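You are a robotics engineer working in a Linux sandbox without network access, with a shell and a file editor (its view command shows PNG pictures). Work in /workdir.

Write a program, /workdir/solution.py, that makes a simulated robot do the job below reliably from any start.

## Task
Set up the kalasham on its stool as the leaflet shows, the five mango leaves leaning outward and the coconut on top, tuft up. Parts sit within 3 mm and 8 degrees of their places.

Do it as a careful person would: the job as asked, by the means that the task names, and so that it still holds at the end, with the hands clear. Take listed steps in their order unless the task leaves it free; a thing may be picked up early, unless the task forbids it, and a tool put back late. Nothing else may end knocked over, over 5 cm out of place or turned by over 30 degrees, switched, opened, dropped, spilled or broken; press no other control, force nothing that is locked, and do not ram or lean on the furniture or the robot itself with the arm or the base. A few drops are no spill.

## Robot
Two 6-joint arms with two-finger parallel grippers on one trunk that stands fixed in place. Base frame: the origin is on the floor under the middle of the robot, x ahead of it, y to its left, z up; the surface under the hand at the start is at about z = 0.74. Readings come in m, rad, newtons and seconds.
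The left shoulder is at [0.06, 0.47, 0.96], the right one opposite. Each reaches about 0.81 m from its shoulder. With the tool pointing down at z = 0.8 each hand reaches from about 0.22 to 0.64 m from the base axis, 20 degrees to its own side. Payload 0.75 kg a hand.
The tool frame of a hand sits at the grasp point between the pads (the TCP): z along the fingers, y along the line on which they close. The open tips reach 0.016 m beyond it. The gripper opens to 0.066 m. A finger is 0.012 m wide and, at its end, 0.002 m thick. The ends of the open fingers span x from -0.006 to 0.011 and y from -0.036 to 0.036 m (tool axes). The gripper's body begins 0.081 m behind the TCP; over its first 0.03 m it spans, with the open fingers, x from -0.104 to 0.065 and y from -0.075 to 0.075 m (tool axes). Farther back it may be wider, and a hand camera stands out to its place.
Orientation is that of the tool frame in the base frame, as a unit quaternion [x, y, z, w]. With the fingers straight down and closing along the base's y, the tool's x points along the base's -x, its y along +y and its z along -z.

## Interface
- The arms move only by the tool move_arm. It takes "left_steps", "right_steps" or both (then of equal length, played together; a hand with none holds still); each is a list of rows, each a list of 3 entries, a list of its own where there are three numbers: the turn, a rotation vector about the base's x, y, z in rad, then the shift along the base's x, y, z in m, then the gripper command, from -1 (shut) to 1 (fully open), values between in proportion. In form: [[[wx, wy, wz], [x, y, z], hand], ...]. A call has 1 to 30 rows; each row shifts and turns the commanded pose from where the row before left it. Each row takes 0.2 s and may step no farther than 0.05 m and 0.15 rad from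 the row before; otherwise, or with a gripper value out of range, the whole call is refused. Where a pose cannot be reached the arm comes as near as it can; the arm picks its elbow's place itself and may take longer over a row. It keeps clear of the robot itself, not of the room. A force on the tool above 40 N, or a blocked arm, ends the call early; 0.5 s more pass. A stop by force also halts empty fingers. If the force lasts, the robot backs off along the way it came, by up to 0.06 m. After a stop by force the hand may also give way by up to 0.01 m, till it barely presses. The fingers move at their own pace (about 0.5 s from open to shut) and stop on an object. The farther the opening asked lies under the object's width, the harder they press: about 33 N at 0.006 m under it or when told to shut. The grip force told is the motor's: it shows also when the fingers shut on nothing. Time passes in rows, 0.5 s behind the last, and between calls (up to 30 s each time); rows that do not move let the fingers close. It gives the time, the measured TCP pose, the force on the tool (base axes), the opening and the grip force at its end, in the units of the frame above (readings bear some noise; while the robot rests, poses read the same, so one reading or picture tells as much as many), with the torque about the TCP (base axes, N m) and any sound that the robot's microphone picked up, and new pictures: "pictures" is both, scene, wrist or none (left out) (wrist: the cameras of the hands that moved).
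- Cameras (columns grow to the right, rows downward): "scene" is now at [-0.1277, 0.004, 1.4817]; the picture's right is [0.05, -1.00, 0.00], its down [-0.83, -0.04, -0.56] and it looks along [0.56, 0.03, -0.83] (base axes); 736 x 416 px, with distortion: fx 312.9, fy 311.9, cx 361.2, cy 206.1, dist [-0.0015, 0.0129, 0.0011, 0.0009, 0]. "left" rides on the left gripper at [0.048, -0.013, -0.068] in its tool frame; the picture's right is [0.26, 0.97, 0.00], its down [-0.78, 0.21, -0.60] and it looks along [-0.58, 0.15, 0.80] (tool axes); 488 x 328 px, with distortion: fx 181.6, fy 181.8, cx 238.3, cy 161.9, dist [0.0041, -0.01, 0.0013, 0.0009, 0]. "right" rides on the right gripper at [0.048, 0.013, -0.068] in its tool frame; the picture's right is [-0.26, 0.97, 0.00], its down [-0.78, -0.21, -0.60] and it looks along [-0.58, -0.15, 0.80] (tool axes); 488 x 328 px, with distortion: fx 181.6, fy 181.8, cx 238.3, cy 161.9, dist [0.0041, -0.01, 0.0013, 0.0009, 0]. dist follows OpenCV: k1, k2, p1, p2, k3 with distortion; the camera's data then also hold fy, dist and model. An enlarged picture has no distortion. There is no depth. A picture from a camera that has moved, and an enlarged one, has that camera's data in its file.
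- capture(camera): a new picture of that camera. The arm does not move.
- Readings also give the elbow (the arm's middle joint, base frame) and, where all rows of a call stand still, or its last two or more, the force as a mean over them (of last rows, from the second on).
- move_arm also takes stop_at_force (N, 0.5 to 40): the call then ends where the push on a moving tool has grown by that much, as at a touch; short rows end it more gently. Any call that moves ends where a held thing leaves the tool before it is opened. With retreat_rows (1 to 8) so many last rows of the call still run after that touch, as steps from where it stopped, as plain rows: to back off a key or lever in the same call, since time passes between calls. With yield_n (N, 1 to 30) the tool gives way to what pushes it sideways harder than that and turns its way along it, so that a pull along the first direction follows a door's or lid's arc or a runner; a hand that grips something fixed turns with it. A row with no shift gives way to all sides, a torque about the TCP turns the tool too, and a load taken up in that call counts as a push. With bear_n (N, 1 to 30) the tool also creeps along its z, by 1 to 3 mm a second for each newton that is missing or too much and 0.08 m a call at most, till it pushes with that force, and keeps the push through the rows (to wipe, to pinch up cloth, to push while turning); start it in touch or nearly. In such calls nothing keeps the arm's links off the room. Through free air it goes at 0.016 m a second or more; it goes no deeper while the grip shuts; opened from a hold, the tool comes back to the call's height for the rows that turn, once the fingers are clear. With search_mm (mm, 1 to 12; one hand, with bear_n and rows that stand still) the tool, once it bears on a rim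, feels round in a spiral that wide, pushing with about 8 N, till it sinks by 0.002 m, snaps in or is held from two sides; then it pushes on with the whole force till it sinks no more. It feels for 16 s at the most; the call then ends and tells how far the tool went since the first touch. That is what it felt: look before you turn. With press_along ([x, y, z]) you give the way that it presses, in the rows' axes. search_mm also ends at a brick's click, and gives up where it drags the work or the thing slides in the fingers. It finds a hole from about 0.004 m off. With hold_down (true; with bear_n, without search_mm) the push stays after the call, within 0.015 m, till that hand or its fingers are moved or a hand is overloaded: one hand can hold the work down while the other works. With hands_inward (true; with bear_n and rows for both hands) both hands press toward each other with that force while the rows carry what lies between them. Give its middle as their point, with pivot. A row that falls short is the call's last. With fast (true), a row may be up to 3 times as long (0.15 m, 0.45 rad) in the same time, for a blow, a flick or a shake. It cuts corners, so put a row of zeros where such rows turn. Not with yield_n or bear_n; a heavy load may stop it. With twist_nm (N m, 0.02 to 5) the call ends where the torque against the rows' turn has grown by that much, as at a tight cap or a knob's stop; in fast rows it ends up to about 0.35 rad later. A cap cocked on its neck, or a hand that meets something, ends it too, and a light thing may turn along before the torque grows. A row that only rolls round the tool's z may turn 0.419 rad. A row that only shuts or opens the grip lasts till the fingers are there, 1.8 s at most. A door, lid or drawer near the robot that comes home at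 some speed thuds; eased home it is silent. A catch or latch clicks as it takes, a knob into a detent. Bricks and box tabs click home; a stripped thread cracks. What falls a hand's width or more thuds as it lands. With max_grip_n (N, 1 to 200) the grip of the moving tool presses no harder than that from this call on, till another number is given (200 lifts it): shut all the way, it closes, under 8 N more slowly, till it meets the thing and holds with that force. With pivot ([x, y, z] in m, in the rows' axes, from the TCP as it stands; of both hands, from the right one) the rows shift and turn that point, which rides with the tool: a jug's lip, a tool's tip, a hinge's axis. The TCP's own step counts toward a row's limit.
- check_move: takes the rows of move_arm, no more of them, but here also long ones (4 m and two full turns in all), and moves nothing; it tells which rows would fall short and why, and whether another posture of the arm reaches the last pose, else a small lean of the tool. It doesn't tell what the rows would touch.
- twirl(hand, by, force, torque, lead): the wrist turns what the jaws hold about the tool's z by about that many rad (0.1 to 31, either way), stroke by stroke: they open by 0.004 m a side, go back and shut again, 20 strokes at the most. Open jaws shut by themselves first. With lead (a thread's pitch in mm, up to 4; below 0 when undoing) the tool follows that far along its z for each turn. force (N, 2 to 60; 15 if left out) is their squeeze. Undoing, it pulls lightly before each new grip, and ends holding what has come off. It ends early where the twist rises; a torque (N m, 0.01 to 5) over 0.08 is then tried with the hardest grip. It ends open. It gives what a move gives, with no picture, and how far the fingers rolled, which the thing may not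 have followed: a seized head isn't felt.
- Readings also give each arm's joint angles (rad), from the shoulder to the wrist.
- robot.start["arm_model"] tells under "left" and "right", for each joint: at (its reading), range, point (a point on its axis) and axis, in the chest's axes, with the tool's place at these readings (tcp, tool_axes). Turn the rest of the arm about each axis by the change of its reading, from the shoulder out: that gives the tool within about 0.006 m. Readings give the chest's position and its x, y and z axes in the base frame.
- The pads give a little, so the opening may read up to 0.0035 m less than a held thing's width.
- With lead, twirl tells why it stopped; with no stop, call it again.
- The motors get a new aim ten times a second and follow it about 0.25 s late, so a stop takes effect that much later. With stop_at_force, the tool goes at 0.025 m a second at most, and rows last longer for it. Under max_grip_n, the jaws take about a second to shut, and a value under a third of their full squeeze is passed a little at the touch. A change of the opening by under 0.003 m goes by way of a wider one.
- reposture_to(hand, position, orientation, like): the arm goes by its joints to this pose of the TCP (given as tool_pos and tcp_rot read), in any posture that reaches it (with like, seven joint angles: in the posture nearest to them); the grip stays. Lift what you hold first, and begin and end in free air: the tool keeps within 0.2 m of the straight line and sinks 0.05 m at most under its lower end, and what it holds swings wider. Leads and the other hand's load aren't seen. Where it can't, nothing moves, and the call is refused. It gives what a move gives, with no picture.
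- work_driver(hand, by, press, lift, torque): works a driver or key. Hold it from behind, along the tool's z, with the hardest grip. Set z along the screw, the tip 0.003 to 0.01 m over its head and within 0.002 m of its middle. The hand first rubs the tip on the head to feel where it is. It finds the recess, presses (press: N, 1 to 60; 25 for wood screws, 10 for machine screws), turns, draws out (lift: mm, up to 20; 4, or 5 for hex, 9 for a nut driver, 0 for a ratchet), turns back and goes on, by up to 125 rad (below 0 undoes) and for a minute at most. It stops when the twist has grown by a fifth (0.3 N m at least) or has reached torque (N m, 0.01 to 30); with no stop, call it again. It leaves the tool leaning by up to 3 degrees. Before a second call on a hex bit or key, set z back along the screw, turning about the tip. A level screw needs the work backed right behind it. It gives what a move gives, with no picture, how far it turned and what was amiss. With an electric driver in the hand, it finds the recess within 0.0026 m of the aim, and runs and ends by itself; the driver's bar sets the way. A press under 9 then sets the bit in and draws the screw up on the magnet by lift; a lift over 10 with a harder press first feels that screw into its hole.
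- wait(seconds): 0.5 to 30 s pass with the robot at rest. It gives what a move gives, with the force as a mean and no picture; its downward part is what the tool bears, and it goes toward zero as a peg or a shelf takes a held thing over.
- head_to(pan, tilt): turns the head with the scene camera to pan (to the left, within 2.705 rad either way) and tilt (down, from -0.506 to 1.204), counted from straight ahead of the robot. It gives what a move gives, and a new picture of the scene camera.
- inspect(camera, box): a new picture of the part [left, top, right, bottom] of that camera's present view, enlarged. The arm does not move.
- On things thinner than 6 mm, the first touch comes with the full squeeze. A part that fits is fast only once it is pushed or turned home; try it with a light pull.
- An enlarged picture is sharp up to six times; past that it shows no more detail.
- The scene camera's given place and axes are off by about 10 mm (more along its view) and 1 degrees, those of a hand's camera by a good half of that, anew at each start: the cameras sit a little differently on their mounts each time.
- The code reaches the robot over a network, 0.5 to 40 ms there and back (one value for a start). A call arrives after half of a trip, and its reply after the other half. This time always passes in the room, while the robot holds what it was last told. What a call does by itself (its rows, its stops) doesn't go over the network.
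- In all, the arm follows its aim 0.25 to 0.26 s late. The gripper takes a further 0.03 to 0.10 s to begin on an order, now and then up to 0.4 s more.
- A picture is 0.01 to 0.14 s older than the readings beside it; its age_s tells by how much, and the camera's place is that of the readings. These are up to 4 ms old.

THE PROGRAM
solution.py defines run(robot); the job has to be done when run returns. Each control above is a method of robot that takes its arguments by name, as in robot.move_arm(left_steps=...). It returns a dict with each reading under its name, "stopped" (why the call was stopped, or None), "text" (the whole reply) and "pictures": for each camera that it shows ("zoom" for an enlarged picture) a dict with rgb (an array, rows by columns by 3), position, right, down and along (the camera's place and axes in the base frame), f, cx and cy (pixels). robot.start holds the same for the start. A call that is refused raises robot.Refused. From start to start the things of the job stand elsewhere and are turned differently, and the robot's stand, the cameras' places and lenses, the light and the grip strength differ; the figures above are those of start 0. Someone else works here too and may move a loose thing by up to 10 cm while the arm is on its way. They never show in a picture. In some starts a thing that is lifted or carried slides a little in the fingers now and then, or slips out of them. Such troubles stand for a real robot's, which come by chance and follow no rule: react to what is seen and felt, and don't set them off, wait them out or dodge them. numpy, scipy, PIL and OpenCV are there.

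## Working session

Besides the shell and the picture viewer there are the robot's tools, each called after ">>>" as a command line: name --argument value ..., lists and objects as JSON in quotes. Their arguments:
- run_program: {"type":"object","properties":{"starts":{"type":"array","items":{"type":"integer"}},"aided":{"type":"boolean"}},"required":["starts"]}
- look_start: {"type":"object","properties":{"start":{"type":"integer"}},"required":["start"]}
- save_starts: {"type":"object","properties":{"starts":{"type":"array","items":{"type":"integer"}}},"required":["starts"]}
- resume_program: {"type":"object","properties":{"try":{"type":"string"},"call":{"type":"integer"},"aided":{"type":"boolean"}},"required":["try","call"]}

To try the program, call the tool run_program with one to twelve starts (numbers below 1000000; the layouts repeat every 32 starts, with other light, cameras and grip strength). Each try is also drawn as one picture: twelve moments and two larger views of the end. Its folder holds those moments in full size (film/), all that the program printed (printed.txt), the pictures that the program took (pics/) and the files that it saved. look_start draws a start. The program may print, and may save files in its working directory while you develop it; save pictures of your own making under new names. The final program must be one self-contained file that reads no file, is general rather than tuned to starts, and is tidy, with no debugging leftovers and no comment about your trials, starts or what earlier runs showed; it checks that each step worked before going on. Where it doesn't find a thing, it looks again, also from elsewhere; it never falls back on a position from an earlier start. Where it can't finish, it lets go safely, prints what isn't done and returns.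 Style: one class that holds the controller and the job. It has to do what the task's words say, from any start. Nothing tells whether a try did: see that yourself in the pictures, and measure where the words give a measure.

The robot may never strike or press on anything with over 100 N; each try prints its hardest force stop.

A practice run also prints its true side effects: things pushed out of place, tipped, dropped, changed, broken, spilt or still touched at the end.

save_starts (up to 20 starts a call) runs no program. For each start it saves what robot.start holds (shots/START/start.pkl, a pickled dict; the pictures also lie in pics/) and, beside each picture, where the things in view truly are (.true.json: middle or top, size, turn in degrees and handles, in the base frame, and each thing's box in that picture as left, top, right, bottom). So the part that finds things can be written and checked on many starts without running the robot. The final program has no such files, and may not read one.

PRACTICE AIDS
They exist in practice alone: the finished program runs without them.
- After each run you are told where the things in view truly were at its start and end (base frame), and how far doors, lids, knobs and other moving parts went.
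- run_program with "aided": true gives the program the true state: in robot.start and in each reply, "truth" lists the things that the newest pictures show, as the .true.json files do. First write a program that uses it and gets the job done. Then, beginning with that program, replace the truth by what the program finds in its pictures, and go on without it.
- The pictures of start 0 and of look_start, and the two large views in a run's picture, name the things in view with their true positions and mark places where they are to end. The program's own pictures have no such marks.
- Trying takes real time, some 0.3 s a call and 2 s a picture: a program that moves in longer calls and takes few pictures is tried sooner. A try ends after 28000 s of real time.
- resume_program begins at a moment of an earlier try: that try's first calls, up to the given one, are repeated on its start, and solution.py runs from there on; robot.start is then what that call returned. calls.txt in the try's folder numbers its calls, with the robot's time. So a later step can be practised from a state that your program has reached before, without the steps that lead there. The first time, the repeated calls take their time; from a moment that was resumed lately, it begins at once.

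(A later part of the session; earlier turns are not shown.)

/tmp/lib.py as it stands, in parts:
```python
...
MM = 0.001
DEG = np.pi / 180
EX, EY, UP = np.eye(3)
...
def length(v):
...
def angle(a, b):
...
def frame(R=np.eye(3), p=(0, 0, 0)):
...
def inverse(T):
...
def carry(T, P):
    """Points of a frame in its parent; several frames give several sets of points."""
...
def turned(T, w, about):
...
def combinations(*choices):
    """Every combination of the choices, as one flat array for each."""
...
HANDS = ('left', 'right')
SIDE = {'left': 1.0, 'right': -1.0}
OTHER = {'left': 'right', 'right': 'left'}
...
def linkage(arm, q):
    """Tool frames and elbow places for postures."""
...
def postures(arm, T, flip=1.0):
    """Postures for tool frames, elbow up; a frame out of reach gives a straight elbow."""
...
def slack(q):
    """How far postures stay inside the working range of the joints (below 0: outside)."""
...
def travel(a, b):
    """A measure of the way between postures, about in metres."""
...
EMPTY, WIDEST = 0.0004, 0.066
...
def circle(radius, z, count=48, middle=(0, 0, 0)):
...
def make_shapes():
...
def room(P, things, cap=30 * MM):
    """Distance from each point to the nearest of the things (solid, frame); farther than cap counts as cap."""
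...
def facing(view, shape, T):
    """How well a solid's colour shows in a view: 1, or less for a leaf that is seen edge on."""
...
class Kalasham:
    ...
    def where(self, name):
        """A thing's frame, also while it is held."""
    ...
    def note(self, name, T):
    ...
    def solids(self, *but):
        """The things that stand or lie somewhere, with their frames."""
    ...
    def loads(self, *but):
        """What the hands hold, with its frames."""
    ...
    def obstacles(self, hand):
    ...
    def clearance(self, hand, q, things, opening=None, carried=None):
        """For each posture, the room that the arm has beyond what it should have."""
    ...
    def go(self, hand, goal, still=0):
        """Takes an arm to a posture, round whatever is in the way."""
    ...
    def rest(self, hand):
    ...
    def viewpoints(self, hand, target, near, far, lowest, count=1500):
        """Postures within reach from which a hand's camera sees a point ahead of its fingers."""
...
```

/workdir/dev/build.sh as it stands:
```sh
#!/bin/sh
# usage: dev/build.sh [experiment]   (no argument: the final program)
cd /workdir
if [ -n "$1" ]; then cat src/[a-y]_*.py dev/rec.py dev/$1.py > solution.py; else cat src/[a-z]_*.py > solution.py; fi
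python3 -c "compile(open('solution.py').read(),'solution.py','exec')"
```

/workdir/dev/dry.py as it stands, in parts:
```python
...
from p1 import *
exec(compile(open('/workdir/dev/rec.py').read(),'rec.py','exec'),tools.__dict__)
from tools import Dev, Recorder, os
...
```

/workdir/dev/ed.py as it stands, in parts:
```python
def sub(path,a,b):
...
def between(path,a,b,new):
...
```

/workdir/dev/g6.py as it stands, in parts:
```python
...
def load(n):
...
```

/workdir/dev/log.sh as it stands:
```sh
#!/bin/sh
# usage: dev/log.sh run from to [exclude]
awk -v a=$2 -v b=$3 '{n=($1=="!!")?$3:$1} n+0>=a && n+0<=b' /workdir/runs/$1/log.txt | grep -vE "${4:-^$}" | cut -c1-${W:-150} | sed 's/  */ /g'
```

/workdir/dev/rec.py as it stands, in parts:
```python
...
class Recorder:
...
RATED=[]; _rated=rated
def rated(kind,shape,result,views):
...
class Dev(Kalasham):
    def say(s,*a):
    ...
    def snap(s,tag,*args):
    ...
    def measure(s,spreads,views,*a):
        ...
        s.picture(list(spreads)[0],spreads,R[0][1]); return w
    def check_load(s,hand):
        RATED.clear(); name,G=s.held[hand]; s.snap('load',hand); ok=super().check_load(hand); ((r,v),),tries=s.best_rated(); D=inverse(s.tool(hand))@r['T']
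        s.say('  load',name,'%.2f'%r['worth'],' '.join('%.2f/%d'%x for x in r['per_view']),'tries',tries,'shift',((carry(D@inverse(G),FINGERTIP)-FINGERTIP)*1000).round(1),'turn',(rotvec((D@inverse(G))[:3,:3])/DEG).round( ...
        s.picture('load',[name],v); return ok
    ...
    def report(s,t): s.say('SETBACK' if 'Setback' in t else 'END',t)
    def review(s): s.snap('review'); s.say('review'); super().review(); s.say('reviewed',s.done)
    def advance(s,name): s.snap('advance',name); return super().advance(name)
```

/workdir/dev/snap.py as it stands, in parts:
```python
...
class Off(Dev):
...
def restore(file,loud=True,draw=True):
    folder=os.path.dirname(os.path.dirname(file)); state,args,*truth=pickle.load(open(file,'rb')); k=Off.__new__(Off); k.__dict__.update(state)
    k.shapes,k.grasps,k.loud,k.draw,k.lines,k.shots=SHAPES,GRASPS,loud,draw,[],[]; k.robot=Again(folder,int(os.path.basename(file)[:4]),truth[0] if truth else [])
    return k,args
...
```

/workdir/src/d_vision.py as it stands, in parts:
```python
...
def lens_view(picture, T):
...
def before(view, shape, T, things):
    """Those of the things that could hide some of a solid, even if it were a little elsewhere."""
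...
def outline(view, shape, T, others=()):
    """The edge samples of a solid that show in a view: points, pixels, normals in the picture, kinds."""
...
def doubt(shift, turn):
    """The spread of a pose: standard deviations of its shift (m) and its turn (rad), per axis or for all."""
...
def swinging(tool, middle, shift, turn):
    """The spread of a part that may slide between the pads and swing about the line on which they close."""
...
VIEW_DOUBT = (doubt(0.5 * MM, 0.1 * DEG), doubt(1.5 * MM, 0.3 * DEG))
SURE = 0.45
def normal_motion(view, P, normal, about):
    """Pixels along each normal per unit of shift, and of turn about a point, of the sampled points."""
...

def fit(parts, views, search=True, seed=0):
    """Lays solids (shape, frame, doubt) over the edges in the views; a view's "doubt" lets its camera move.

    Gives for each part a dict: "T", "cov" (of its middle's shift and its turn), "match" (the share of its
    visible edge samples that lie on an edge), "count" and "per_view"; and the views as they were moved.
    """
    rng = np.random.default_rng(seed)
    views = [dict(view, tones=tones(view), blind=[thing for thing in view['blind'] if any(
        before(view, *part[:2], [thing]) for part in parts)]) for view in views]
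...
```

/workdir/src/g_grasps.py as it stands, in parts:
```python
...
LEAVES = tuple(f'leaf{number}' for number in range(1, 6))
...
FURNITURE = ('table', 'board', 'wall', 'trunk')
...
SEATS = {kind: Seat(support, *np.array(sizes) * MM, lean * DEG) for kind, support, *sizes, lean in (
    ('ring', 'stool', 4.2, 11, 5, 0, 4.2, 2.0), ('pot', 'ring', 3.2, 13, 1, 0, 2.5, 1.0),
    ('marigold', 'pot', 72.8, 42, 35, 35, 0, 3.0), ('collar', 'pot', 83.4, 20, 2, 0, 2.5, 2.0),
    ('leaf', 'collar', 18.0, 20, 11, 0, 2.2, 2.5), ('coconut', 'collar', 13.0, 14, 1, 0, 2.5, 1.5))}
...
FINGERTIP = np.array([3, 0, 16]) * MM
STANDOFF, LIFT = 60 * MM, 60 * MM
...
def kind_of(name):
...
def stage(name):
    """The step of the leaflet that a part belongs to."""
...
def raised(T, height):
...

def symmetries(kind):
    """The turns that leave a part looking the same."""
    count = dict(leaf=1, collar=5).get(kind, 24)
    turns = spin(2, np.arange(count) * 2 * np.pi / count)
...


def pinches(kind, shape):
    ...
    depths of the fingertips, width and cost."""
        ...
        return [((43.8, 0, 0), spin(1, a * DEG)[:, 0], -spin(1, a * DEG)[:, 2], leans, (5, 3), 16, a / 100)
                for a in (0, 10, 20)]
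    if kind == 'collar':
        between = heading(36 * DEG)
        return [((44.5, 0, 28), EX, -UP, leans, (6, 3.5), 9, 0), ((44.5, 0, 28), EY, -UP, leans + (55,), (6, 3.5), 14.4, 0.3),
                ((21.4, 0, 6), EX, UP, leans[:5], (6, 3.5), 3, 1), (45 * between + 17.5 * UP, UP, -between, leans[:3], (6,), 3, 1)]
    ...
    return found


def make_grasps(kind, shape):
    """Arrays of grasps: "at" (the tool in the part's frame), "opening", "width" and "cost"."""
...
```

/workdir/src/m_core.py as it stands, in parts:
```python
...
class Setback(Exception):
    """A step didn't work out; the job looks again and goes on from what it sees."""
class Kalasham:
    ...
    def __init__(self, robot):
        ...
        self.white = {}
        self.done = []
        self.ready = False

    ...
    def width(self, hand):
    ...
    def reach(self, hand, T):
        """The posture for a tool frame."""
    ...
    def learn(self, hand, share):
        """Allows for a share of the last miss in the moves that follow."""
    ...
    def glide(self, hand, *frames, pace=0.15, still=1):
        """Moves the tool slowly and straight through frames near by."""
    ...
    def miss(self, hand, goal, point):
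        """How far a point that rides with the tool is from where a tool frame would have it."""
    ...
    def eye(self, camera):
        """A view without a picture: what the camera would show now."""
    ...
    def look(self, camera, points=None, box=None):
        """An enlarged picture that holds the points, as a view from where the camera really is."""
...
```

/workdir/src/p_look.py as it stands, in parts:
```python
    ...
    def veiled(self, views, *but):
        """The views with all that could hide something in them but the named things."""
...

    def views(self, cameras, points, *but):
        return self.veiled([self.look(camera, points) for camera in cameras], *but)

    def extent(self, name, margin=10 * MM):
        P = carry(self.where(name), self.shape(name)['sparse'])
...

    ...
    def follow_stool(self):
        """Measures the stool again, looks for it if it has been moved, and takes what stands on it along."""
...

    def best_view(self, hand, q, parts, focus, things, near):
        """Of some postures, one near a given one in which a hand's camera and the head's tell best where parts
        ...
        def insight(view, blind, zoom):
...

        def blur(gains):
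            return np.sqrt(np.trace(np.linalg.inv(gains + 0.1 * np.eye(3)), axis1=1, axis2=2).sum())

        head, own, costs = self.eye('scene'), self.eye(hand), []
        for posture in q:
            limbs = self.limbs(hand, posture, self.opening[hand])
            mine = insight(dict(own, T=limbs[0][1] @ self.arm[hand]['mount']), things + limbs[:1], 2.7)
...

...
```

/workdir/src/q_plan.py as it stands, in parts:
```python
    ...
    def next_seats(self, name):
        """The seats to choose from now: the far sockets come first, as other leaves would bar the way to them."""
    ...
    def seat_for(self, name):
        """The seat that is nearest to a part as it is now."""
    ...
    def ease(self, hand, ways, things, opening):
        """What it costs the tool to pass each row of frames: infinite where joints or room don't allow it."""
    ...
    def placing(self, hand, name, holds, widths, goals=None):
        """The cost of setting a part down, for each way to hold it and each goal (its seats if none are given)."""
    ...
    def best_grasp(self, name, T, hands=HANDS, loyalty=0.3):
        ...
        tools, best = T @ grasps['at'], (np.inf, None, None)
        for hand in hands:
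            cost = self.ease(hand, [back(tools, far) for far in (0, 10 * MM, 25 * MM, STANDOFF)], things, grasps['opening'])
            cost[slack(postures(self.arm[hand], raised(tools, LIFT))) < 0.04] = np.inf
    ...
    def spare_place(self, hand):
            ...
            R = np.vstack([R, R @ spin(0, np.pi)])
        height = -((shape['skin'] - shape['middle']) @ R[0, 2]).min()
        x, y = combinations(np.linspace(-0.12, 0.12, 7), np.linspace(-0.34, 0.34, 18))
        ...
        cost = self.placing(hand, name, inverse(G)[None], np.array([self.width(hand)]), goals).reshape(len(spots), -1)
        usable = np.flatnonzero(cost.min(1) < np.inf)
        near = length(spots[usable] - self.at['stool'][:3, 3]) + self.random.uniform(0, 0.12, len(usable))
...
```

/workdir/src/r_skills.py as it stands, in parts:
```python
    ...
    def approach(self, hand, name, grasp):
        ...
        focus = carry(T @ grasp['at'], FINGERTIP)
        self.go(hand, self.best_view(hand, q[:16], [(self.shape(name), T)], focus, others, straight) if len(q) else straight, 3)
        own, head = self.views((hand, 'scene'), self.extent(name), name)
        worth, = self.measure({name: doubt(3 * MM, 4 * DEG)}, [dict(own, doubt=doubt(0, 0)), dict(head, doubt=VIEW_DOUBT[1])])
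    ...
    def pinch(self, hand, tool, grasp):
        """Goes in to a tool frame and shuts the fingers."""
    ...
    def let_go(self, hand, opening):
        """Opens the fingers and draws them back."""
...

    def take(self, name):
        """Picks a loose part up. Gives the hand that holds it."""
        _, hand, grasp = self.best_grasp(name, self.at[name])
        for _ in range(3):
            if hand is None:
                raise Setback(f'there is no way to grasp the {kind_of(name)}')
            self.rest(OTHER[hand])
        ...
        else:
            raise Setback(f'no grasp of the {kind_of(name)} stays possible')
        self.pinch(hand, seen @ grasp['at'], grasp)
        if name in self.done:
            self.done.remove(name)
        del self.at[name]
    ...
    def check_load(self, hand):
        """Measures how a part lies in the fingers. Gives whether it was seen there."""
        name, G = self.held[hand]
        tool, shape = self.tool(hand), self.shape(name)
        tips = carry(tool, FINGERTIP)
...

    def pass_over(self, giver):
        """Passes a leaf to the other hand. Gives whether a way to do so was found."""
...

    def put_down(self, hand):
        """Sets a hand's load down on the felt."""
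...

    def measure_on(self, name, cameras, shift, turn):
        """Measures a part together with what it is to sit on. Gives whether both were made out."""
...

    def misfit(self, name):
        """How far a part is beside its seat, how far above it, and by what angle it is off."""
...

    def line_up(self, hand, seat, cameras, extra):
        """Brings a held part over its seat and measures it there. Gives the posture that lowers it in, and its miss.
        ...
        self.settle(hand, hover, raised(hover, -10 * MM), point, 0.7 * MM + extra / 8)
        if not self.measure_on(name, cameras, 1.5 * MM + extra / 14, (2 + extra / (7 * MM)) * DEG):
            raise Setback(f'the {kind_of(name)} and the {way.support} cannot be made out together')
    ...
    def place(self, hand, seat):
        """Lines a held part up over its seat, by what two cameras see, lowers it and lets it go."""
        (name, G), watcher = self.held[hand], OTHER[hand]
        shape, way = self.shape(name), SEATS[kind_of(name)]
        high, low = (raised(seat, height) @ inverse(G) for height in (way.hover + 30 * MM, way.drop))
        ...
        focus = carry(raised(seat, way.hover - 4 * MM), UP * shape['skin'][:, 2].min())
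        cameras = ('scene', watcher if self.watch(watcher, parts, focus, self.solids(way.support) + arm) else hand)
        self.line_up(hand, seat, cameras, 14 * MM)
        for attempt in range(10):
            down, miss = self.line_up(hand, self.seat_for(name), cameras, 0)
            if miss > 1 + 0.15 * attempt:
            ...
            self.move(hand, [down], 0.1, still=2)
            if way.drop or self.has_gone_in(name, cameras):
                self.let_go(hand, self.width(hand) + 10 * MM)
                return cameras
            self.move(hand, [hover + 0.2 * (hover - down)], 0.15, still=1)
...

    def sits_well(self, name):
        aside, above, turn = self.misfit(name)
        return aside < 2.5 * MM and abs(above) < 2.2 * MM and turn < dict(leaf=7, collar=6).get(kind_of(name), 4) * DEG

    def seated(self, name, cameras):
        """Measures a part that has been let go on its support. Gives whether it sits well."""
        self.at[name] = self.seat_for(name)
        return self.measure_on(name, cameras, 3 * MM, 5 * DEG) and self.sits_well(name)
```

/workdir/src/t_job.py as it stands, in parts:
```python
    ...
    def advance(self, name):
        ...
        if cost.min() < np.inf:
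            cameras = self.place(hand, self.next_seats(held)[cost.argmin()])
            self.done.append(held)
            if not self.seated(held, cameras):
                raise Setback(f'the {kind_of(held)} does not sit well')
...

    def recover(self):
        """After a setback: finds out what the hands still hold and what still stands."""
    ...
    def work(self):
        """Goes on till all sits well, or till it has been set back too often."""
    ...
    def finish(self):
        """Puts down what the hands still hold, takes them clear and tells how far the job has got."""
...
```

```bash
cd /workdir && cat > /tmp/ed1.py <<'E'
import sys; sys.path.insert(0,'/workdir/dev')
from ed import *
# ---- looking from several posts
between('p_look.py','    def views(self','    def extent','''    def looks(self, posts, points):
        """Views from posts: cameras, each with a posture that its hand is to take first, or with None."""
        views = [self.look(camera, points) for camera, q in posts if q is None]
        for hand, q in sorted([post for post in posts if post[1] is not None],
                              key=lambda post: travel(post[1], self.wanted[post[0]])):
            if travel(q, self.wanted[hand]) > 1e-3:
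                self.go(hand, q, still=3)
            views.append(self.look(hand, points))
        return views

    def views(self, cameras, points, *but):
        return self.veiled([self.look(camera, points) for camera in cameras], *but)

''')
between('p_look.py','    def best_view',None,'''    def insight(self, camera, T, parts, focus, things):
        """What a camera at a frame would tell of where each of the parts (shape, frame) is about a point."""
        view, gains = dict(lens_view(self.lens[camera], T), blind=[]), []
        for shape, at in parts:
            others = before(view, shape, at, things + [part for part in parts if part[1] is not at])
            P, _, normal, _ = outline(view, shape, at, others)
            J = normal_motion(view, P, normal, focus)[:, :3] * np.exp(-length(P - focus) / 0.05)[:, None] * MM
            gains.append(J.T @ J * ((4.8 if camera == 'scene' else 2.7) * facing(view, shape, at)) ** 2)
        return np.array(gains)

    def best_view(self, hand, q, parts, focus, things, near, known=0):
        """Of some postures, one near a given one in which a hand's camera and the head's add most to what is known
        of parts (shape, frame) about a point. Gives it, and what each of the two cameras tells there."""
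        options = []
        for posture in q:
            limbs = self.limbs(hand, posture, self.opening[hand])
            mine = self.insight(hand, limbs[0][1] @ self.arm[hand]['mount'], parts, focus, things + limbs[:1])
            head = self.insight('scene', self.head, parts, focus, things + limbs)
            cost = blur(known + mine + head) + 0.3 * blur(mine) + 0.15 * travel(posture, near)
            options.append((cost, posture, mine, head))
        return min(options, key=lambda option: option[0])[1:]

    def lookouts(self, hand, parts, focus, things, known=0):
        """Posts that tell where parts (shape, frame) are about a point: the head, and one or two of a free hand."""
        self.opening[hand] = WIDEST
        q = self.viewpoints(hand, focus, 0.16, 0.26, 8 * DEG, 3000)[:300]
        q = q[self.clearance(hand, q, things + parts) > 12 * MM]
        eyes = (linkage(self.arm[hand], q)[0] @ self.arm[hand]['mount'])[:, :3, 3]
        in_sight = 20 * room(np.linspace(focus + 0.25 * (eyes - focus), eyes, 12), things).min(0)
        posts, other, near = [('scene', None)], self.head[:3, 3], self.wanted[hand]
        for _ in range(min(len(q), 2)):
            promise = (np.sin(angle(eyes - focus, other - focus)) + in_sight - 0.3 * travel(q, near)
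                       + self.random.uniform(0, 0.3, len(q)))
            near, mine, head = self.best_view(hand, q[np.argsort(-promise)[:12]], parts, focus, things, near, known)
            known, other = known + mine, eyes[travel(q, near).argmin()]
            posts.append((hand, near))
            if blur(known + head) < 0.62:
                break
        return posts
''')
sub('d_vision.py','def fit(parts, views','''def blur(gains):
    """About how many mm of doubt are left, given the information (per mm²) on the places of some parts."""
    return np.sqrt(np.trace(np.linalg.inv(gains + 0.1 * np.eye(3)), axis1=1, axis2=2).sum())


def fit(parts, views''')
sub('r_skills.py','''        self.go(hand, self.best_view(hand, q[:16], [(self.shape(name), T)], focus, others, straight) if len(q) else straight, 3)
''','''        post = self.best_view(hand, q[:16], [(self.shape(name), T)], focus, others, straight)[0] if len(q) else straight
        self.go(hand, post, still=3)
''')
between('r_skills.py','    def measure_on','    def misfit','''    def measure_on(self, name, posts, shift, turn):
        """Measures a part together with what it is to sit on. Gives whether both were made out."""
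        support = SEATS[kind_of(name)].support
        views = self.looks(posts, np.vstack([self.extent(name, 8 * MM), self.extent(support, 5 * MM)]))
        return min(self.measure(paired(name, shift, turn), self.veiled(views, name, support))) > SURE

''')
sub('g_grasps.py','def symmetries','''def paired(name, shift, turn):
    """The doubts about a part and about what it sits on."""
    support = SEATS[kind_of(name)].support
    return {name: doubt(shift, turn), support: doubt(1.5 * MM, 0.3 * DEG if support in ('stool', 'ring') else DEG)}


def symmetries''')
s=open('/workdir/src/r_skills.py').read()
s=s.replace('cameras, extra','posts, extra').replace('(name, cameras','(name, posts').replace('name, cameras)','name, posts)').replace('cameras, 14','posts, 14').replace('cameras, 0)','posts, 0)').replace('return cameras','return posts')
open('/workdir/src/r_skills.py','w').write(s)
between('r_skills.py',"        cameras = ('scene', watcher","        self.line_up(hand, seat, posts, 14",'''        tool, things = raised(seat, way.hover) @ inverse(G), self.solids(way.support)
        own = self.insight(hand, tool @ self.arm[hand]['mount'], parts, focus, things + [(arm[0][0], tool)])
        posts = self.lookouts(OTHER[hand], parts, focus, things + arm, own)
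        posts += [(hand, None)] * int(blur(own) < 5 or len(posts) < 2)
''')
sub('r_skills.py','''        (name, G), watcher = self.held[hand], OTHER[hand]
''','''        name, G = self.held[hand]
''')
sub('r_skills.py','by what two cameras see','by what the cameras see')
between('r_skills.py','    def sits_well','    def seated','''    def sits_well(self, name):
        """Whether a part is where it belongs; a leaf that is down in its socket can't be far off."""
        aside, above, turn = self.misfit(name)
        if name in LEAVES:
            return aside < 4 * MM and above < 2.6 * MM and turn < 9 * DEG
        return aside < 2.5 * MM and abs(above) < 2.2 * MM and turn < (7.5 if name == 'collar' else 4) * DEG

''')
# ---- taking
between('r_skills.py','        self.pinch(hand, seen @ grasp','    def pass_over','''        self.tried.append(seen @ grasp['at'])
        self.pinch(hand, seen @ grasp['at'], grasp)
        if name in self.done:
            self.done.remove(name)
        self.held[hand] = (name, inverse(grasp['holds']))
        self.lift(hand, grasp['opening'], self.at.pop(name))
        self.tried.pop()

    def lift(self, hand, opening, T):
        """Lifts what the fingers have shut on from a frame. If it is stuck or not held well, it is let go again."""
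        name, tool = self.held[hand][0], self.tool(hand)
        try:
            for height in (7, 14, 21) if name in LEAVES and T[2, 2] > 0.97 else ():
                self.glide(hand, raised(tool, height * MM), still=2)
                if self.miss(hand, raised(tool, height * MM), FINGERTIP)[2] < -9 * MM:
                    self.glide(hand, self.tool(hand))
                    raise Setback('the leaf is stuck in its slot')
            self.glide(hand, raised(tool, 25 * MM), raised(tool, LIFT), pace=0.25, still=3)
            self.learn(hand, 0.7)
            if not self.check_load(hand):
                self.go(hand, self.reach(hand, raised(tool, LIFT)))
                self.glide(hand, raised(tool, 20 * MM), raised(tool, 3 * MM), pace=0.25)
                raise Setback(f'the {kind_of(name)} is not in the hand as it should be')
        except Setback:
            self.let_go(hand, opening)
            self.at.setdefault(name, T)
            raise

    def show(self, hand):
        """Raises and turns a hand so that the head sees more of its load."""
        (name, G), tool = self.held[hand], self.tool(hand)
        tools = [raised(turned(tool, turn, tool[:3, 3]), 50 * MM) for turn in self.random.normal(0, 35 * DEG, (80, 3))]
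        q = postures(self.arm[hand], np.array(tools))
        q = q[(slack(q) > 0.08) & (travel(q, self.wanted[hand]) < 0.35)]
        q = q[self.clearance(hand, q, self.obstacles(hand), carried=self.held[hand]) > 12 * MM][:12]

        def doubt_left(posture):
            limbs = self.limbs(hand, posture)
            T = limbs[0][1] @ G
            return blur(self.insight('scene', self.head, [(self.shape(name), T)], carry(T, self.shape(name)['middle']), limbs))

        if len(q):
            self.go(hand, min(q, key=doubt_left), still=3)

    def check_load(self, hand):
        """Measures how a part lies in the fingers. Gives whether it was seen there."""
        for attempt in range(3):
            if self.width(hand) < EMPTY:
                break
            if attempt:
                self.show(hand)
            if self.measure_load(hand):
                return True
        return False

    def measure_load(self, hand):
        name, G = self.held[hand]
        tool, shape = self.tool(hand), self.shape(name)
        views = self.views((hand, 'scene'), self.extent(name, 30 * MM), name)
        views = [dict(views[0], doubt=doubt(0.3 * MM, 0)), dict(views[1], doubt=VIEW_DOUBT[1])]
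        best = dict(worth=0)
        for swung in (0, 18, -18, 36, -36, 60, -60, 90, -90):
            T = turned(tool @ G, tool[:3, 1] * swung * DEG, carry(tool, FINGERTIP))
            spread = swinging(tool, carry(T, shape['middle']), 2 * MM, 7 * DEG)
            (result,), moved = fit([(shape, T, spread)], views)
            best = max(best, rated(kind_of(name), shape, result, moved), key=lambda item: item['worth'])
            if best['worth'] > 0.55:
                break
        if best['worth'] > SURE:
            self.note(name, best['T'])
        return best['worth'] > SURE

    def centre_marigold(self):
        """Grips the marigold where it lies askew on the pot, holds it level just over its seat and lets it go."""
        hand, grasp, seen = self.come_to('marigold')
        self.pinch(hand, seen @ grasp['at'], grasp)
        tool = raised(self.seat_for('marigold'), 4 * MM) @ grasp['at']
        self.glide(hand, raised(self.tool(hand), 3 * MM), raised(tool, 2 * MM), tool, still=2)
        for _ in range(2):
            if length(self.miss(hand, tool, FINGERTIP)) > MM:
                self.learn(hand, 0.8)
                self.glide(hand, tool, still=2)
        self.let_go(hand, grasp['opening'])
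        self.at['marigold'] = self.seat_for('marigold')
        self.done.append('marigold')
        self.review()

''')
sub('r_skills.py','''    def take(self, name):
        """Picks a loose part up. Gives the hand that holds it."""
''','''    def come_to(self, name):
        """Brings a hand before a loose part. Gives the hand, its grasp and the part's frame as that hand sees it."""
''')
sub('r_skills.py','''                break
        else:
            raise Setback(f'no grasp of the {kind_of(name)} stays possible')
''','''                return hand, grasp, seen
        raise Setback(f'no grasp of the {kind_of(name)} stays possible')

    def take(self, name):
        """Picks a loose part up. A grasp that fails is remembered."""
        hand, grasp, seen = self.come_to(name)
''')
sub('m_core.py','''        self.done = []
''','''        self.done, self.tried = [], []
''')
sub('q_plan.py','''        for hand in hands:
            cost = self.ease(''','''        for failed in self.tried:
            grasps['cost'] = grasps['cost'] + 1.5 * np.exp(-length(tools[:, :3, 3] - failed[:3, 3]) / (15 * MM)
                                                           - angle(tools[:, :3, 2], failed[:3, 2]) / (30 * DEG))
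        if kind == 'leaf' and T[2, 2] > 0.97:
            # A leaf jams in its slot unless it is pulled close to its stem.
            grasps['cost'] = grasps['cost'] + np.abs(carry(grasps['at'], FINGERTIP)[:, 0]) / (3 * MM)
        for hand in hands:
            cost = self.ease(''')
sub('g_grasps.py','for a in (0, 10, 20)]','for a in (0, 10, 20, 45, 60, 70)]')
sub('g_grasps.py','(6, 3.5), 14.4, 0.3)','(6, 3.5), 14.4, 4.5)')
# ---- job
sub('t_job.py','''        if hand is None:
            return self.take(above[-1])''','''        if hand is None and name == 'marigold' and name in self.at and max(self.misfit(name)[:2]) < 12 * MM:
            return self.centre_marigold()
        if hand is None:
            return self.take(above[-1])''')
sub('t_job.py','''            cameras = self.place(hand, self.next_seats(held)[cost.argmin()])
            self.done.append(held)
            if not self.seated(held, cameras):''','''            posts = self.place(hand, self.next_seats(held)[cost.argmin()])
            self.done.append(held)
            if not self.seated(held, posts):''')
between('t_job.py','    def review','    def recover','''    def judge(self, name, views):
        """Measures a part that should be in its place. Gives whether it sits well, or None if it isn't there."""
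        support = SEATS[kind_of(name)].support
        if support not in self.at:
            return None
        self.at[name] = self.seat_for(name)
        shown = [outline(view, self.shape(name), self.at[name])[0] for view in self.veiled(views, name)]
        if sum(map(len, shown)) < 45:
            return True
        if self.measure(paired(name, 2.5 * MM, 4 * DEG), self.veiled(views, name, support), 5)[0] > SURE:
            return self.sits_well(name)
        return None

    def review(self):
        """Measures the stool and all that stands on it; what is amiss in three looks counts as not done."""
        free = [hand for hand in HANDS if not self.held[hand]]
        for hand in free:
            self.rest(hand)
        self.follow_stool()
        doubtful, askew = sorted(self.done, key=stage), {}
        for _ in range(3):
            if not doubtful:
                break
            hand = max(free, key=lambda hand: SIDE[hand] * self.at['stool'][1, 3] + self.random.uniform(0, 0.1))
            top = [name for name in doubtful if stage(name) >= stage(doubtful[-1]) - 1]
            posts = self.lookouts(hand, [(self.shape(name), self.at[name]) for name in top],
                                  np.mean([self.at[name][:3, 3] for name in top], 0),
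                                  self.solids(*top) + self.limbs(OTHER[hand]) + self.loads())
            views = self.looks(posts, np.vstack([self.extent(name) for name in ['stool'] + self.done]))
            self.rest(hand)
            for name in list(doubtful):
                verdict = self.judge(name, views)
                if verdict:
                    doubtful.remove(name)
                elif verdict is not None:
                    askew[name] = self.at[name]
        for name in doubtful:
            self.done.remove(name)
            del self.at[name]
            if name in askew:
                self.at[name] = askew[name]

''')
# ---- putting down as it is held
between('q_plan.py',"        height = -((shape['skin']","        usable = np.flatnonzero",'''        askew = np.repeat([0, 2], [len(R), 12])
        R = np.vstack([R, R[:12] @ R[0].T @ self.where(name)[:3, :3]])
        x, y = combinations(np.linspace(-0.12, 0.12, 7), np.linspace(-0.34, 0.34, 18))
        spots = carry(board, np.column_stack([x, y, 0 * x]))
        rim = spots[:, None] + circle(shape['reach'] * 0.8, 5 * MM, 16)[0]
        spots = spots[room(np.hstack([rim, spots[:, None] + 5 * MM * UP]), self.solids(*FURNITURE), 0.05).min(1) > 12 * MM]
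        heights = -((shape['skin'] - shape['middle']) @ R[:, 2].T).min(0)
        goals = frame(R, spots[:, None] + heights[:, None] * UP - R @ shape['middle']).reshape(-1, 4, 4)
        cost = self.placing(hand, name, inverse(G)[None], np.array([self.width(hand)]), goals).reshape(len(spots), -1) + askew
''')
sub('/workdir/dev/rec.py',"def check_load(s,hand):\n        RATED.clear(); name,G=s.held[hand]; s.snap('load',hand); ok=super().check_load(hand)","def measure_load(s,hand):\n        RATED.clear(); name,G=s.held[hand]; s.snap('load',hand); ok=super().measure_load(hand)")
sub('/workdir/dev/rec.py',"    def put_down(s","    def lookouts(s,*a,**k):\n        p=super().lookouts(*a,**k); s.say('  posts',len(p)-1); return p\n    def centre_marigold(s): s.say('CENTRE marigold'); return super().centre_marigold()\n    def put_down(s")
sub('/workdir/dev/snap.py',"k=Off.__new__(Off); ","k=Off.__new__(Off); k.tried=[]; ")
E
python3 /tmp/ed1.py && cat > dev/t2.py <<'E'
RESUME={467:'016_start39/snap/0467_review.pkl'}
def run(robot):
    import json
    key=min(RESUME,key=lambda n:abs(pickle.load(open('/workdir/runs/'+RESUME[n],'rb'))[0]['reply']['clock']-robot.start['clock']))
    state=pickle.load(open('/workdir/runs/'+RESUME[key],'rb'))[0]
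    k=Dev.__new__(Dev); k.tried=[]; k.__dict__.update(state); k.robot=Recorder(robot); k.reply=robot.start
    k.shapes=make_shapes(); k.grasps={kind:make_grasps(kind,k.shapes[kind]) for kind in SEATS}
    t0=time.process_time(); k.patience=4
    k.work(); k.finish(); k.say('cpu',time.process_time()-t0); print(len(k.done),'done')
E
dev/build.sh t2; sed -n 465,468p runs/016_start39/calls.txt | cut -c1-200; cat dev/dry.py | head -50
```

```text
465 998.7 s move_arm
466 998.7 s inspect
467 998.8 s inspect
468 1004.5 s move_arm
"runs the job on a kinematic stand-in with blank pictures, to catch slips of the pen"
import p1, tools
from p1 import *
exec(compile(open('/workdir/dev/rec.py').read(),'rec.py','exec'),tools.__dict__)
from tools import Dev, Recorder, os
def inspect(s,camera,box):
    p=dict(s.start['pictures'][camera]); z=p['rgb'].shape[1]/(box[2]-box[0])
    p.update(rgb=np.full_like(p['rgb'],100),f=p['f']*z,cx=(p['cx']-box[0])*z,cy=(p['cy']-box[1])*z); return dict(pictures=dict(zoom=p))
Fake.inspect=inspect
tools._rated=lambda kind,shape,result,views:dict(result,worth=1)
class Dry(Dev):
    def see(s,views,kind,near=None): return [n for n in PARTS if kind_of(n)==kind and n in s.at and n not in s.done and length(s.middle(n)-near)<.09]
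    def has_gone_in(s,name,cameras): return True
    def asked(s,hand,q): return linkage(s.nominal[hand],q)[0]
    def pinch(s,hand,tool,grasp): s.gw=grasp['width']; super().pinch(hand,tool,grasp)
    def grip(s,hand,opening): super().grip(hand,opening or s.gw)
tools.fit=lambda parts,views,search=True,seed=0:([dict(T=p[1],match=1,count=50,per_view=[(1,25)]*len(views)) for p in parts],views)
def dry(n,quiet=False):
    w=world(n); os.makedirs('/tmp/dry',exist_ok=True); f=Fake('runs/011_start34'); os.chdir('/tmp/dry')
    k=Dry(Recorder(f)); k.at=w.at; k.robot.truth={}; k.white={c:np.ones(3) for c in k.lens}; fails=0; t0=time.process_time(); log=[]
    k.snap=k.picture=lambda *a:None
    if quiet: k.say=lambda *a:log.append(a[0])
    for h in HANDS: k.rest(h)
    k.ready=True; k.patience=4; k.report=lambda t:print(n,t); k.work(); k.finish()
    os.chdir('/workdir'); print(n,'done',len(k.done),'clock %.0f'%k.reply['clock'],'calls',k.robot.n,'cpu %.0f'%(time.process_time()-t0),'pass',log.count('pass'),'put',log.count('put down'),flush=True)
def quiet(n): dry(n,True)
if __name__=='__main__':
    cv2.setNumThreads(1); A=[int(a) for a in sys.argv[1:]]
    if len(A)==1: dry(A[0])
    else:
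        from multiprocessing import Pool
        Pool(2).map(quiet,A or range(32),1)
```

```bash
cd /workdir && export OMP_NUM_THREADS=1 OPENBLAS_NUM_THREADS=1 && rm -f /tmp/dry/log.txt; timeout 500 python3 dev/dry.py 0 2>&1 | tail; grep -E "approach|posts|pass|put|SETB" /tmp/dry/log.txt | sed 's/  */ /g' | tr '\n' ';' | cut -c1-2500
```

```text
0 The kalasham is set up.
0 done 10 clock 498 calls 352 cpu 48 pass 0 put 0
 6 11s approach right ring w7 tip [-5. 32. 1.] cost 0.3; 17 24s posts 1; 37 46s approach left pot w3 tip [ 0. 27. 90.] cost 0.0; 48 62s posts 1; 65 82s approach left marigold w16 tip [11. 41. -5.] cost 0.2; 76 98s posts 1; 96 120s approach right collar w9 tip [-37. -25. 25.] cost 0.2; 107 133s posts 1; 127 154s approach right leaf5 w2 tip [ 9. 6. 39.] cost 0.1; 138 170s posts 1; 155 198s approach right leaf4 w34 tip [23. 0. 47.] cost 1.0; 167 217s posts 1; 187 238s approach right leaf2 w2 tip [ 9. -6. 39.] cost 0.1; 198 255s posts 1; 218 276s approach right leaf1 w2 tip [ 7. 5. 36.] cost 2.7; 233 298s posts 2; 262 340s approach right leaf3 w2 tip [42. 0. 74.] cost 2.0; 273 355s pass right; 276 368s approach left leaf3 w2 tip [20. -4. 53.] cost 1.1; 289 388s posts 1; 304 411s posts 2; 315 439s approach left coconut w28 tip [ 7. 2. 112.] cost 0.0; 328 464s posts 1; 346 485s posts 2;
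```

>>> resume_program --try "016_start39" --call 467 --aided true

```text
start 39: the program ran to its end; ended at 1599 s after 202 calls; force stops 0; side effects: none; picture: runs/017_start39/film.png
truly, at the start (base frame, m): kalasham stool middle [0.471, 0.012, 0.764], turned 88.0 degrees; brass pot ring middle [0.389, 0.204, 0.76], turned -50.0 degrees; kalasham pot middle [0.522, 0.176, 0.798], turned -90.0 degrees; marigold ring middle [0.371, 0.363, 0.757], turned 142.0 degrees; brass leaf collar middle [0.369, -0.175, 0.765], turned -90.0 degrees; enamel mango leaf middle [0.41, -0.286, 0.751], turned -72.0 degrees; enamel mango leaf middle [0.335, -0.048, 0.751], turned -80.0 degrees; enamel mango leaf middle [0.453, -0.411, 0.754], turned 70.0 degrees; enamel mango leaf middle [0.541, -0.445, 0.742], turned -28.0 degrees; enamel mango leaf middle [0.548, -0.115, 0.751], turned 168.0 degrees; turmeric coconut middle [0.592, 0.385, 0.817], turned -22.0 degrees; red felt board middle [0.453, 0.001, 0.753], turned -90.0 degrees
truly, at the end (base frame, m): kalasham stool middle [0.47, 0.012, 0.764], turned 88.0 degrees; brass pot ring middle [0.47, 0.012, 0.783], turned 39.0 degrees; kalasham pot middle [0.469, 0.011, 0.835], turned -92.0 degrees; marigold ring middle [0.468, 0.011, 0.859], turned -137.0 degrees; brass leaf collar middle [0.468, 0.011, 0.885], turned -132.0 degrees; enamel mango leaf middle [0.627, 0.064, 0.758], turned -102.0 degrees; enamel mango leaf middle [0.448, 0.088, 0.932], turned 102.0 degrees; enamel mango leaf middle [0.536, 0.052, 0.932], turned 30.0 degrees; enamel mango leaf middle [0.527, -0.042, 0.932], turned -42.0 degrees; enamel mango leaf middle [0.439, -0.062, 0.932], turned -114.0 degrees; turmeric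 coconut middle [0.592, 0.385, 0.817], turned -22.0 degrees
8 done
```

```bash
cd /workdir && dev/log.sh 017_start39 0 140 'settle|grip|fit collar|fit ring|fit pot' | head -90
```

```text
 0 998s review
 3 1008s fit stool 0.64 0.64/138 moved 0.3mm 0.0° err[-1 0 1] tilt 0/0
 3 1008s posts 2
 11 1037s fit marigold 0.66 0.71/58 0.71/41 0.79/12 moved 4.0mm 3.0° err[-1 1 -1] tilt 3/5
 11 1037s misfit marigold [-3.1 -2.8 -0.2] 3.0°
 11 1037s fit leaf3 0.71 0.81/90 0.75/46 0.80/42 moved 3.2mm 3.1° err[-3 1 1] tilt 3/4
 11 1037s misfit leaf3 [0.1 1.4 0.2] 4.2°
 11 1037s fit leaf1 0.05 0.19/88 0.21/42 0.23/58 moved 1.5mm 0.2° err[86 25 2] tilt 0/4
 11 1037s fit leaf2 0.71 0.81/56 0.67/37 0.85/53 moved 2.7mm 2.2° err[-2 -1 1] tilt 2/4
 11 1037s misfit leaf2 [ 0.5 0.9 -0. ] 2.3°
 11 1037s fit leaf4 0.08 0.52/45 0.08/41 0.29/52 moved 0.7mm 1.7° err[-48 78 1] tilt 0/4
 11 1037s fit leaf5 0.77 0.87/50 0.85/41 0.81/41 moved 2.3mm 2.0° err[-1 1 -1] tilt 2/4
 11 1037s misfit leaf5 [ 0. -0.3 -0.5] 2.0°
 11 1037s posts 2
 18 1087s fit marigold 0.65 0.69/58 0.40/8 0.77/63 moved 3.8mm 3.8° err[ 1 1 -3] tilt 4/5
 18 1087s misfit marigold [-1.9 -2.7 -1.6] 3.8°
 18 1087s fit leaf1 0.07 0.25/102 0.51/40 0.35/66 moved 1.9mm 2.8° err[86 25 2] tilt 1/4
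 18 1087s fit leaf4 0.09 0.63/48 0.16/73 0.34/63 moved 1.2mm 2.4° err[-49 78 1] tilt 1/4
 18 1087s posts 2
 24 1117s fit marigold 0.61 0.70/57 0.71/20 0.55/13 moved 3.8mm 3.1° err[ 0 1 -2] tilt 3/5
 24 1117s misfit marigold [-2.5 -3. -0.6] 3.1°
 24 1117s fit leaf1 0.05 0.17/87 0.25/42 0.19/84 moved 1.2mm 1.2° err[86 25 2] tilt 1/4
 24 1117s fit leaf4 0.06 0.64/44 0.05/76 0.21/53 moved 1.5mm 3.3° err[-49 78 1] tilt 1/4
 24 1117s reviewed ['ring', 'pot', 'collar', 'leaf3', 'leaf2', 'leaf5']
 24 1117s misfit marigold [-2.5 -3. -0.6] 3.1°
 24 1117s CENTRE marigold
 24 1117s approach right marigold w16 tip [-20. 35. -1.] cost 0.8
 28 1144s fit marigold 0.75 0.81/68 0.77/55 moved 1.4mm 1.7° err[ 1 0 -1] tilt 5/5
 38 1166s review
 41 1173s fit stool 0.66 0.66/138 moved 0.0mm 0.0° err[-1 0 1] tilt 0/0
 41 1173s posts 2
 47 1192s fit marigold 0.67 0.71/52 0.67/19 0.77/24 moved 1.2mm 0.9° err[-1 1 -1] tilt 1/1
 47 1192s misfit marigold [-1.4 0.4 0.6] 0.9°
 47 1192s fit leaf3 0.61 0.73/88 0.77/50 0.56/68 moved 2.1mm 3.2° err[-4 0 0] tilt 3/4
 47 1192s misfit leaf3 [-1. 0. -0.3] 3.2°
 47 1192s fit leaf2 0.72 0.81/54 0.79/47 0.84/41 moved 3.0mm 4.2° err[-1 -2 0] tilt 5/6
 47 1192s misfit leaf2 [ 0.8 -0.6 -0.1] 4.3°
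 47 1192s fit leaf5 0.73 0.83/53 0.86/38 0.78/39 moved 3.6mm 4.3° err[-2 1 1] tilt 4/6
 47 1192s misfit leaf5 [-0.2 -0.4 0.5] 4.3°
 47 1192s posts 1
 51 1216s posts 1
 55 1229s reviewed ['ring', 'pot', 'collar', 'leaf3', 'leaf2', 'leaf5', 'marigold']
 67 1229s see leaf scene ['leaf1 0.84 err[-2 0 0] tilt 58/58', 'leaf4 0.22 err[-17 38 -3] tilt 55/127']
 70 1244s see leaf right ['leaf1 0.86 err[-1 0 -1] tilt 58/58']
 70 1244s approach right leaf1 w2 tip [ 9. -6. 39.] cost 0.4
 73 1254s fit leaf1 0.82 0.93/77 0.95/88 moved 1.2mm 0.7° err[ 0 0 -1] tilt 57/58
 81 1267s load leaf1 0.68 0.97/32 0.90/32 tries 1 shift [-1. -0.2 0.2] turn [-1. -6. -1.] w 1.6 err[ 0 0 -2] tilt 66/66
 81 1267s pass right
 83 1278s approach left leaf1 w33 tip [32. 0. 61.] cost 1.2
 87 1286s fit leaf1 0.70 0.90/89 0.73/66 moved 2.0mm 0.1° err[ 0 -1 -1] tilt 91/90
 96 1305s load leaf1 0.77 0.89/77 0.82/50 tries 1 shift [1.2 0.1 1.1] turn [ 1. 0. -1.] w 31.6 err[ 0 -1 0] tilt 91/90
 96 1305s place left leaf1
 98 1314s posts 1
 102 1322s fit leaf1 0.62 0.53/47 0.90/56 moved 1.7mm 1.4° err[-1 1 0] tilt 3/2
 107 1330s fit leaf1 0.58 0.58/47 0.76/56 moved 0.6mm 0.5° err[-1 1 0] tilt 1/1
 110 1335s fit leaf1 0.61 0.72/31 0.77/40 moved 1.1mm 0.7° err[-1 0 1] tilt 1/1
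 110 1335s misfit leaf1 [-0.2 -0.4 2.4] 1.5°
 118 1349s fit leaf1 0.64 0.64/48 0.84/56 moved 0.8mm 1.2° err[0 1 1] tilt 2/1
 124 1359s fit leaf1 0.66 0.66/48 0.84/56 moved 0.1mm 0.3° err[0 1 1] tilt 1/2
 127 1363s fit leaf1 0.59 0.73/33 0.68/40 moved 0.6mm 1.3° err[0 1 1] tilt 1/1
 127 1363s misfit leaf1 [-0.4 -0.8 2.7] 1.6°
 135 1379s fit leaf1 0.66 0.60/43 0.88/56 moved 0.3mm 0.3° err[0 1 0] tilt 2/1
```

```bash
cd /workdir && dev/log.sh 017_start39 136 220 'settle|grip|fit collar|fit ring|fit pot|fit stool|posts' | head -60; ls runs/017_start39/film
```

```text
 143 1393s fit leaf1 0.66 0.61/43 0.85/56 moved 0.3mm 0.2° err[0 1 1] tilt 1/1
 146 1396s fit leaf1 0.60 0.73/29 0.70/39 moved 0.1mm 0.3° err[0 1 1] tilt 1/1
 146 1396s misfit leaf1 [-0.3 -0.8 2.2] 0.7°
 150 1401s fit leaf1 0.67 0.81/54 0.82/44 moved 3.0mm 3.6° err[-1 1 0] tilt 3/4
 150 1401s misfit leaf1 [ 0.2 -0.4 1.3] 3.8°
 150 1401s SEATED leaf1
 155 1414s see leaf left ['leaf4 0.69 err[0 1 4] tilt 124/127']
 155 1414s SETBACK Setback: there is no way to grasp the leaf.
 155 1414s review
 163 1440s fit marigold 0.62 0.65/53 0.78/19 0.73/25 moved 1.4mm 0.8° err[-1 1 -1] tilt 1/1
 163 1440s misfit marigold [-1.2 0.1 -0.2] 0.8°
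 163 1440s fit leaf3 0.67 0.78/90 0.74/42 0.76/60 moved 2.7mm 3.5° err[-3 0 0] tilt 3/4
 163 1440s misfit leaf3 [-0.2 1. -0.1] 3.8°
 163 1440s fit leaf2 0.68 0.87/52 0.71/79 0.67/28 moved 3.4mm 5.0° err[-1 -2 -1] tilt 5/6
 163 1440s misfit leaf2 [ 1.2 -0.9 -1.1] 5.0°
 163 1440s fit leaf5 0.77 0.92/51 0.71/40 0.88/59 moved 3.4mm 4.7° err[-2 1 0] tilt 5/6
 163 1440s misfit leaf5 [-0.9 0.1 -0.1] 4.7°
 163 1440s fit leaf1 0.72 0.83/90 0.84/46 0.70/61 moved 3.1mm 2.8° err[-3 1 0] tilt 3/4
 163 1440s misfit leaf1 [ 0.3 -0.3 0.1] 2.9°
 163 1440s reviewed ['ring', 'pot', 'collar', 'leaf3', 'leaf2', 'leaf5', 'marigold', 'leaf1']
 166 1457s see leaf left ['leaf4 0.70 err[0 1 2] tilt 127/127']
 166 1457s SETBACK Setback: there is no way to grasp the leaf.
 166 1457s review
 175 1492s fit marigold 0.64 0.70/51 0.67/27 0.62/14 moved 1.1mm 0.7° err[0 1 0] tilt 1/1
 175 1492s misfit marigold [-1. 0.5 -0. ] 0.7°
 175 1492s fit leaf3 0.64 0.79/88 0.66/31 0.59/53 moved 3.6mm 4.1° err[-2 0 -1] tilt 3/4
 175 1492s misfit leaf3 [ 0.3 1.2 -1. ] 4.4°
 175 1492s fit leaf2 0.71 0.89/55 0.75/41 0.75/17 moved 2.9mm 4.5° err[0 0 0] tilt 5/6
 175 1492s misfit leaf2 [1.8 1.2 0.5] 4.7°
 175 1492s fit leaf5 0.76 0.84/51 0.86/44 0.82/47 moved 3.6mm 3.5° err[-2 1 1] tilt 3/6
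 175 1492s misfit leaf5 [-0.1 -1.1 -0.3] 3.5°
 175 1492s fit leaf1 0.72 0.84/85 0.83/58 0.68/27 moved 3.8mm 2.9° err[-3 1 1] tilt 2/4
 175 1492s misfit leaf1 [ 0.5 -0.6 -0.5] 3.2°
 175 1492s reviewed ['ring', 'pot', 'collar', 'leaf3', 'leaf2', 'leaf5', 'marigold', 'leaf1']
 178 1508s see leaf left ['leaf4 0.73 err[0 1 1] tilt 127/127']
 178 1508s SETBACK Setback: there is no way to grasp the leaf.
 178 1508s review
 187 1537s fit marigold 0.65 0.68/52 0.69/16 0.73/18 moved 1.1mm 1.4° err[ 0 1 -1] tilt 1/1
 187 1537s misfit marigold [-0.4 0.9 -0.7] 1.4°
 187 1537s fit leaf3 0.71 0.77/88 0.87/57 0.68/60 moved 3.3mm 2.3° err[-2 0 0] tilt 2/4
 187 1537s misfit leaf3 [ 1.6 1.4 -1.2] 3.7°
 187 1537s fit leaf2 0.69 0.83/52 0.81/42 0.61/20 moved 3.0mm 4.1° err[ 0 -2 -1] tilt 5/6
 187 1537s misfit leaf2 [ 0.6 -1.3 -0.6] 4.1°
 187 1537s fit leaf5 0.73 0.87/52 0.73/67 0.85/45 moved 4.3mm 5.0° err[-2 1 1] tilt 4/6
 187 1537s misfit leaf5 [-0.4 -0.3 0.2] 5.1°
 187 1537s fit leaf1 0.72 0.82/81 0.86/32 0.68/34 moved 3.5mm 3.1° err[-3 1 1] tilt 2/4
 187 1537s misfit leaf1 [ 0. -0.4 -0.5] 3.5°
 187 1537s reviewed ['ring', 'pot', 'collar', 'leaf3', 'leaf2', 'leaf5', 'marigold', 'leaf1']
 190 1551s see leaf left ['leaf4 0.76 err[0 1 1] tilt 128/127']
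 190 1551s SETBACK Setback: there is no way to grasp the leaf.
 190 1551s review
 198 1578s fit marigold 0.67 0.72/52 0.74/26 0.77/22 moved 1.4mm 1.4° err[-1 1 0] tilt 1/1
 198 1578s misfit marigold [-1.4 0.5 0.5] 1.4°
 198 1578s fit leaf3 0.67 0.78/88 0.72/44 0.78/58 moved 3.4mm 3.3° err[-2 0 0] tilt 3/4
 198 1578s misfit leaf3 [ 0.1 1.2 -0.9] 3.7°
 198 1578s fit leaf2 0.72 0.87/55 0.74/81 0.89/31 moved 3.9mm 5.2° err[-1 0 1] tilt 5/6
 198 1578s misfit leaf2 [0.6 0.7 1.2] 5.2°
 198 1578s fit leaf5 0.64 0.89/49 0.34/45 0.85/58 moved 2.6mm 2.4° err[-2 2 -1] tilt 2/6
 198 1578s misfit leaf5 [ 0.5 -1. -0.9] 2.6°
 198 1578s fit leaf1 0.72 0.79/90 0.92/34 0.73/79 moved 3.2mm 3.8° err[-2 2 0] tilt 4/4
00_0s.png
01_41s.png
02_97s.png
03_166s.png
04_262s.png
05_367s.png
06_566s.png
07_785s.png
08_981s.png
09_1164s.png
10_1436s.png
11_1599s.png
```

View /workdir/runs/017_start39/film.png

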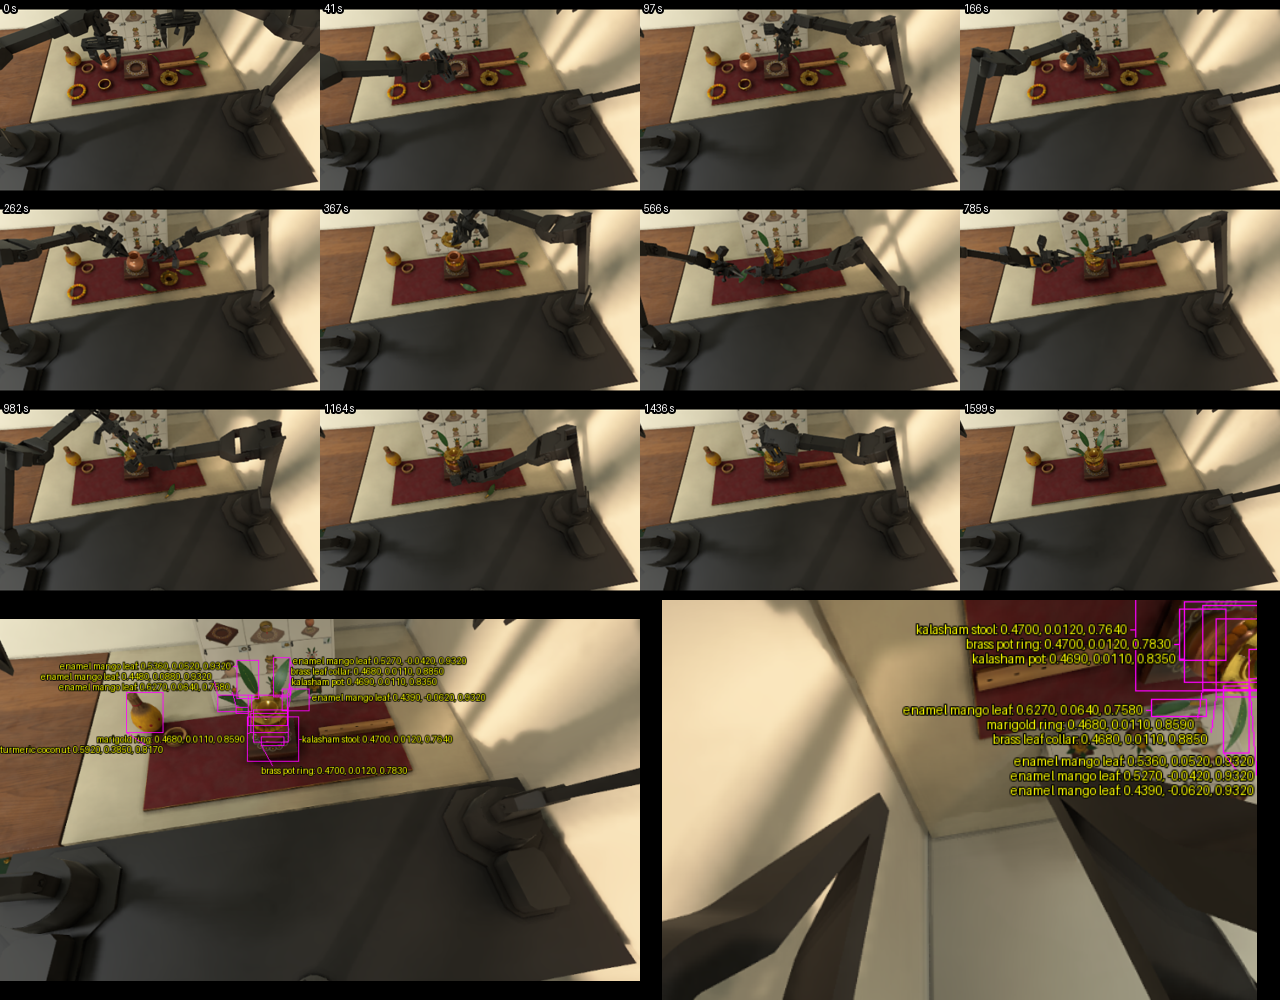

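```bash
cd /workdir && dev/build.sh t1
```

```text
(no output)
```

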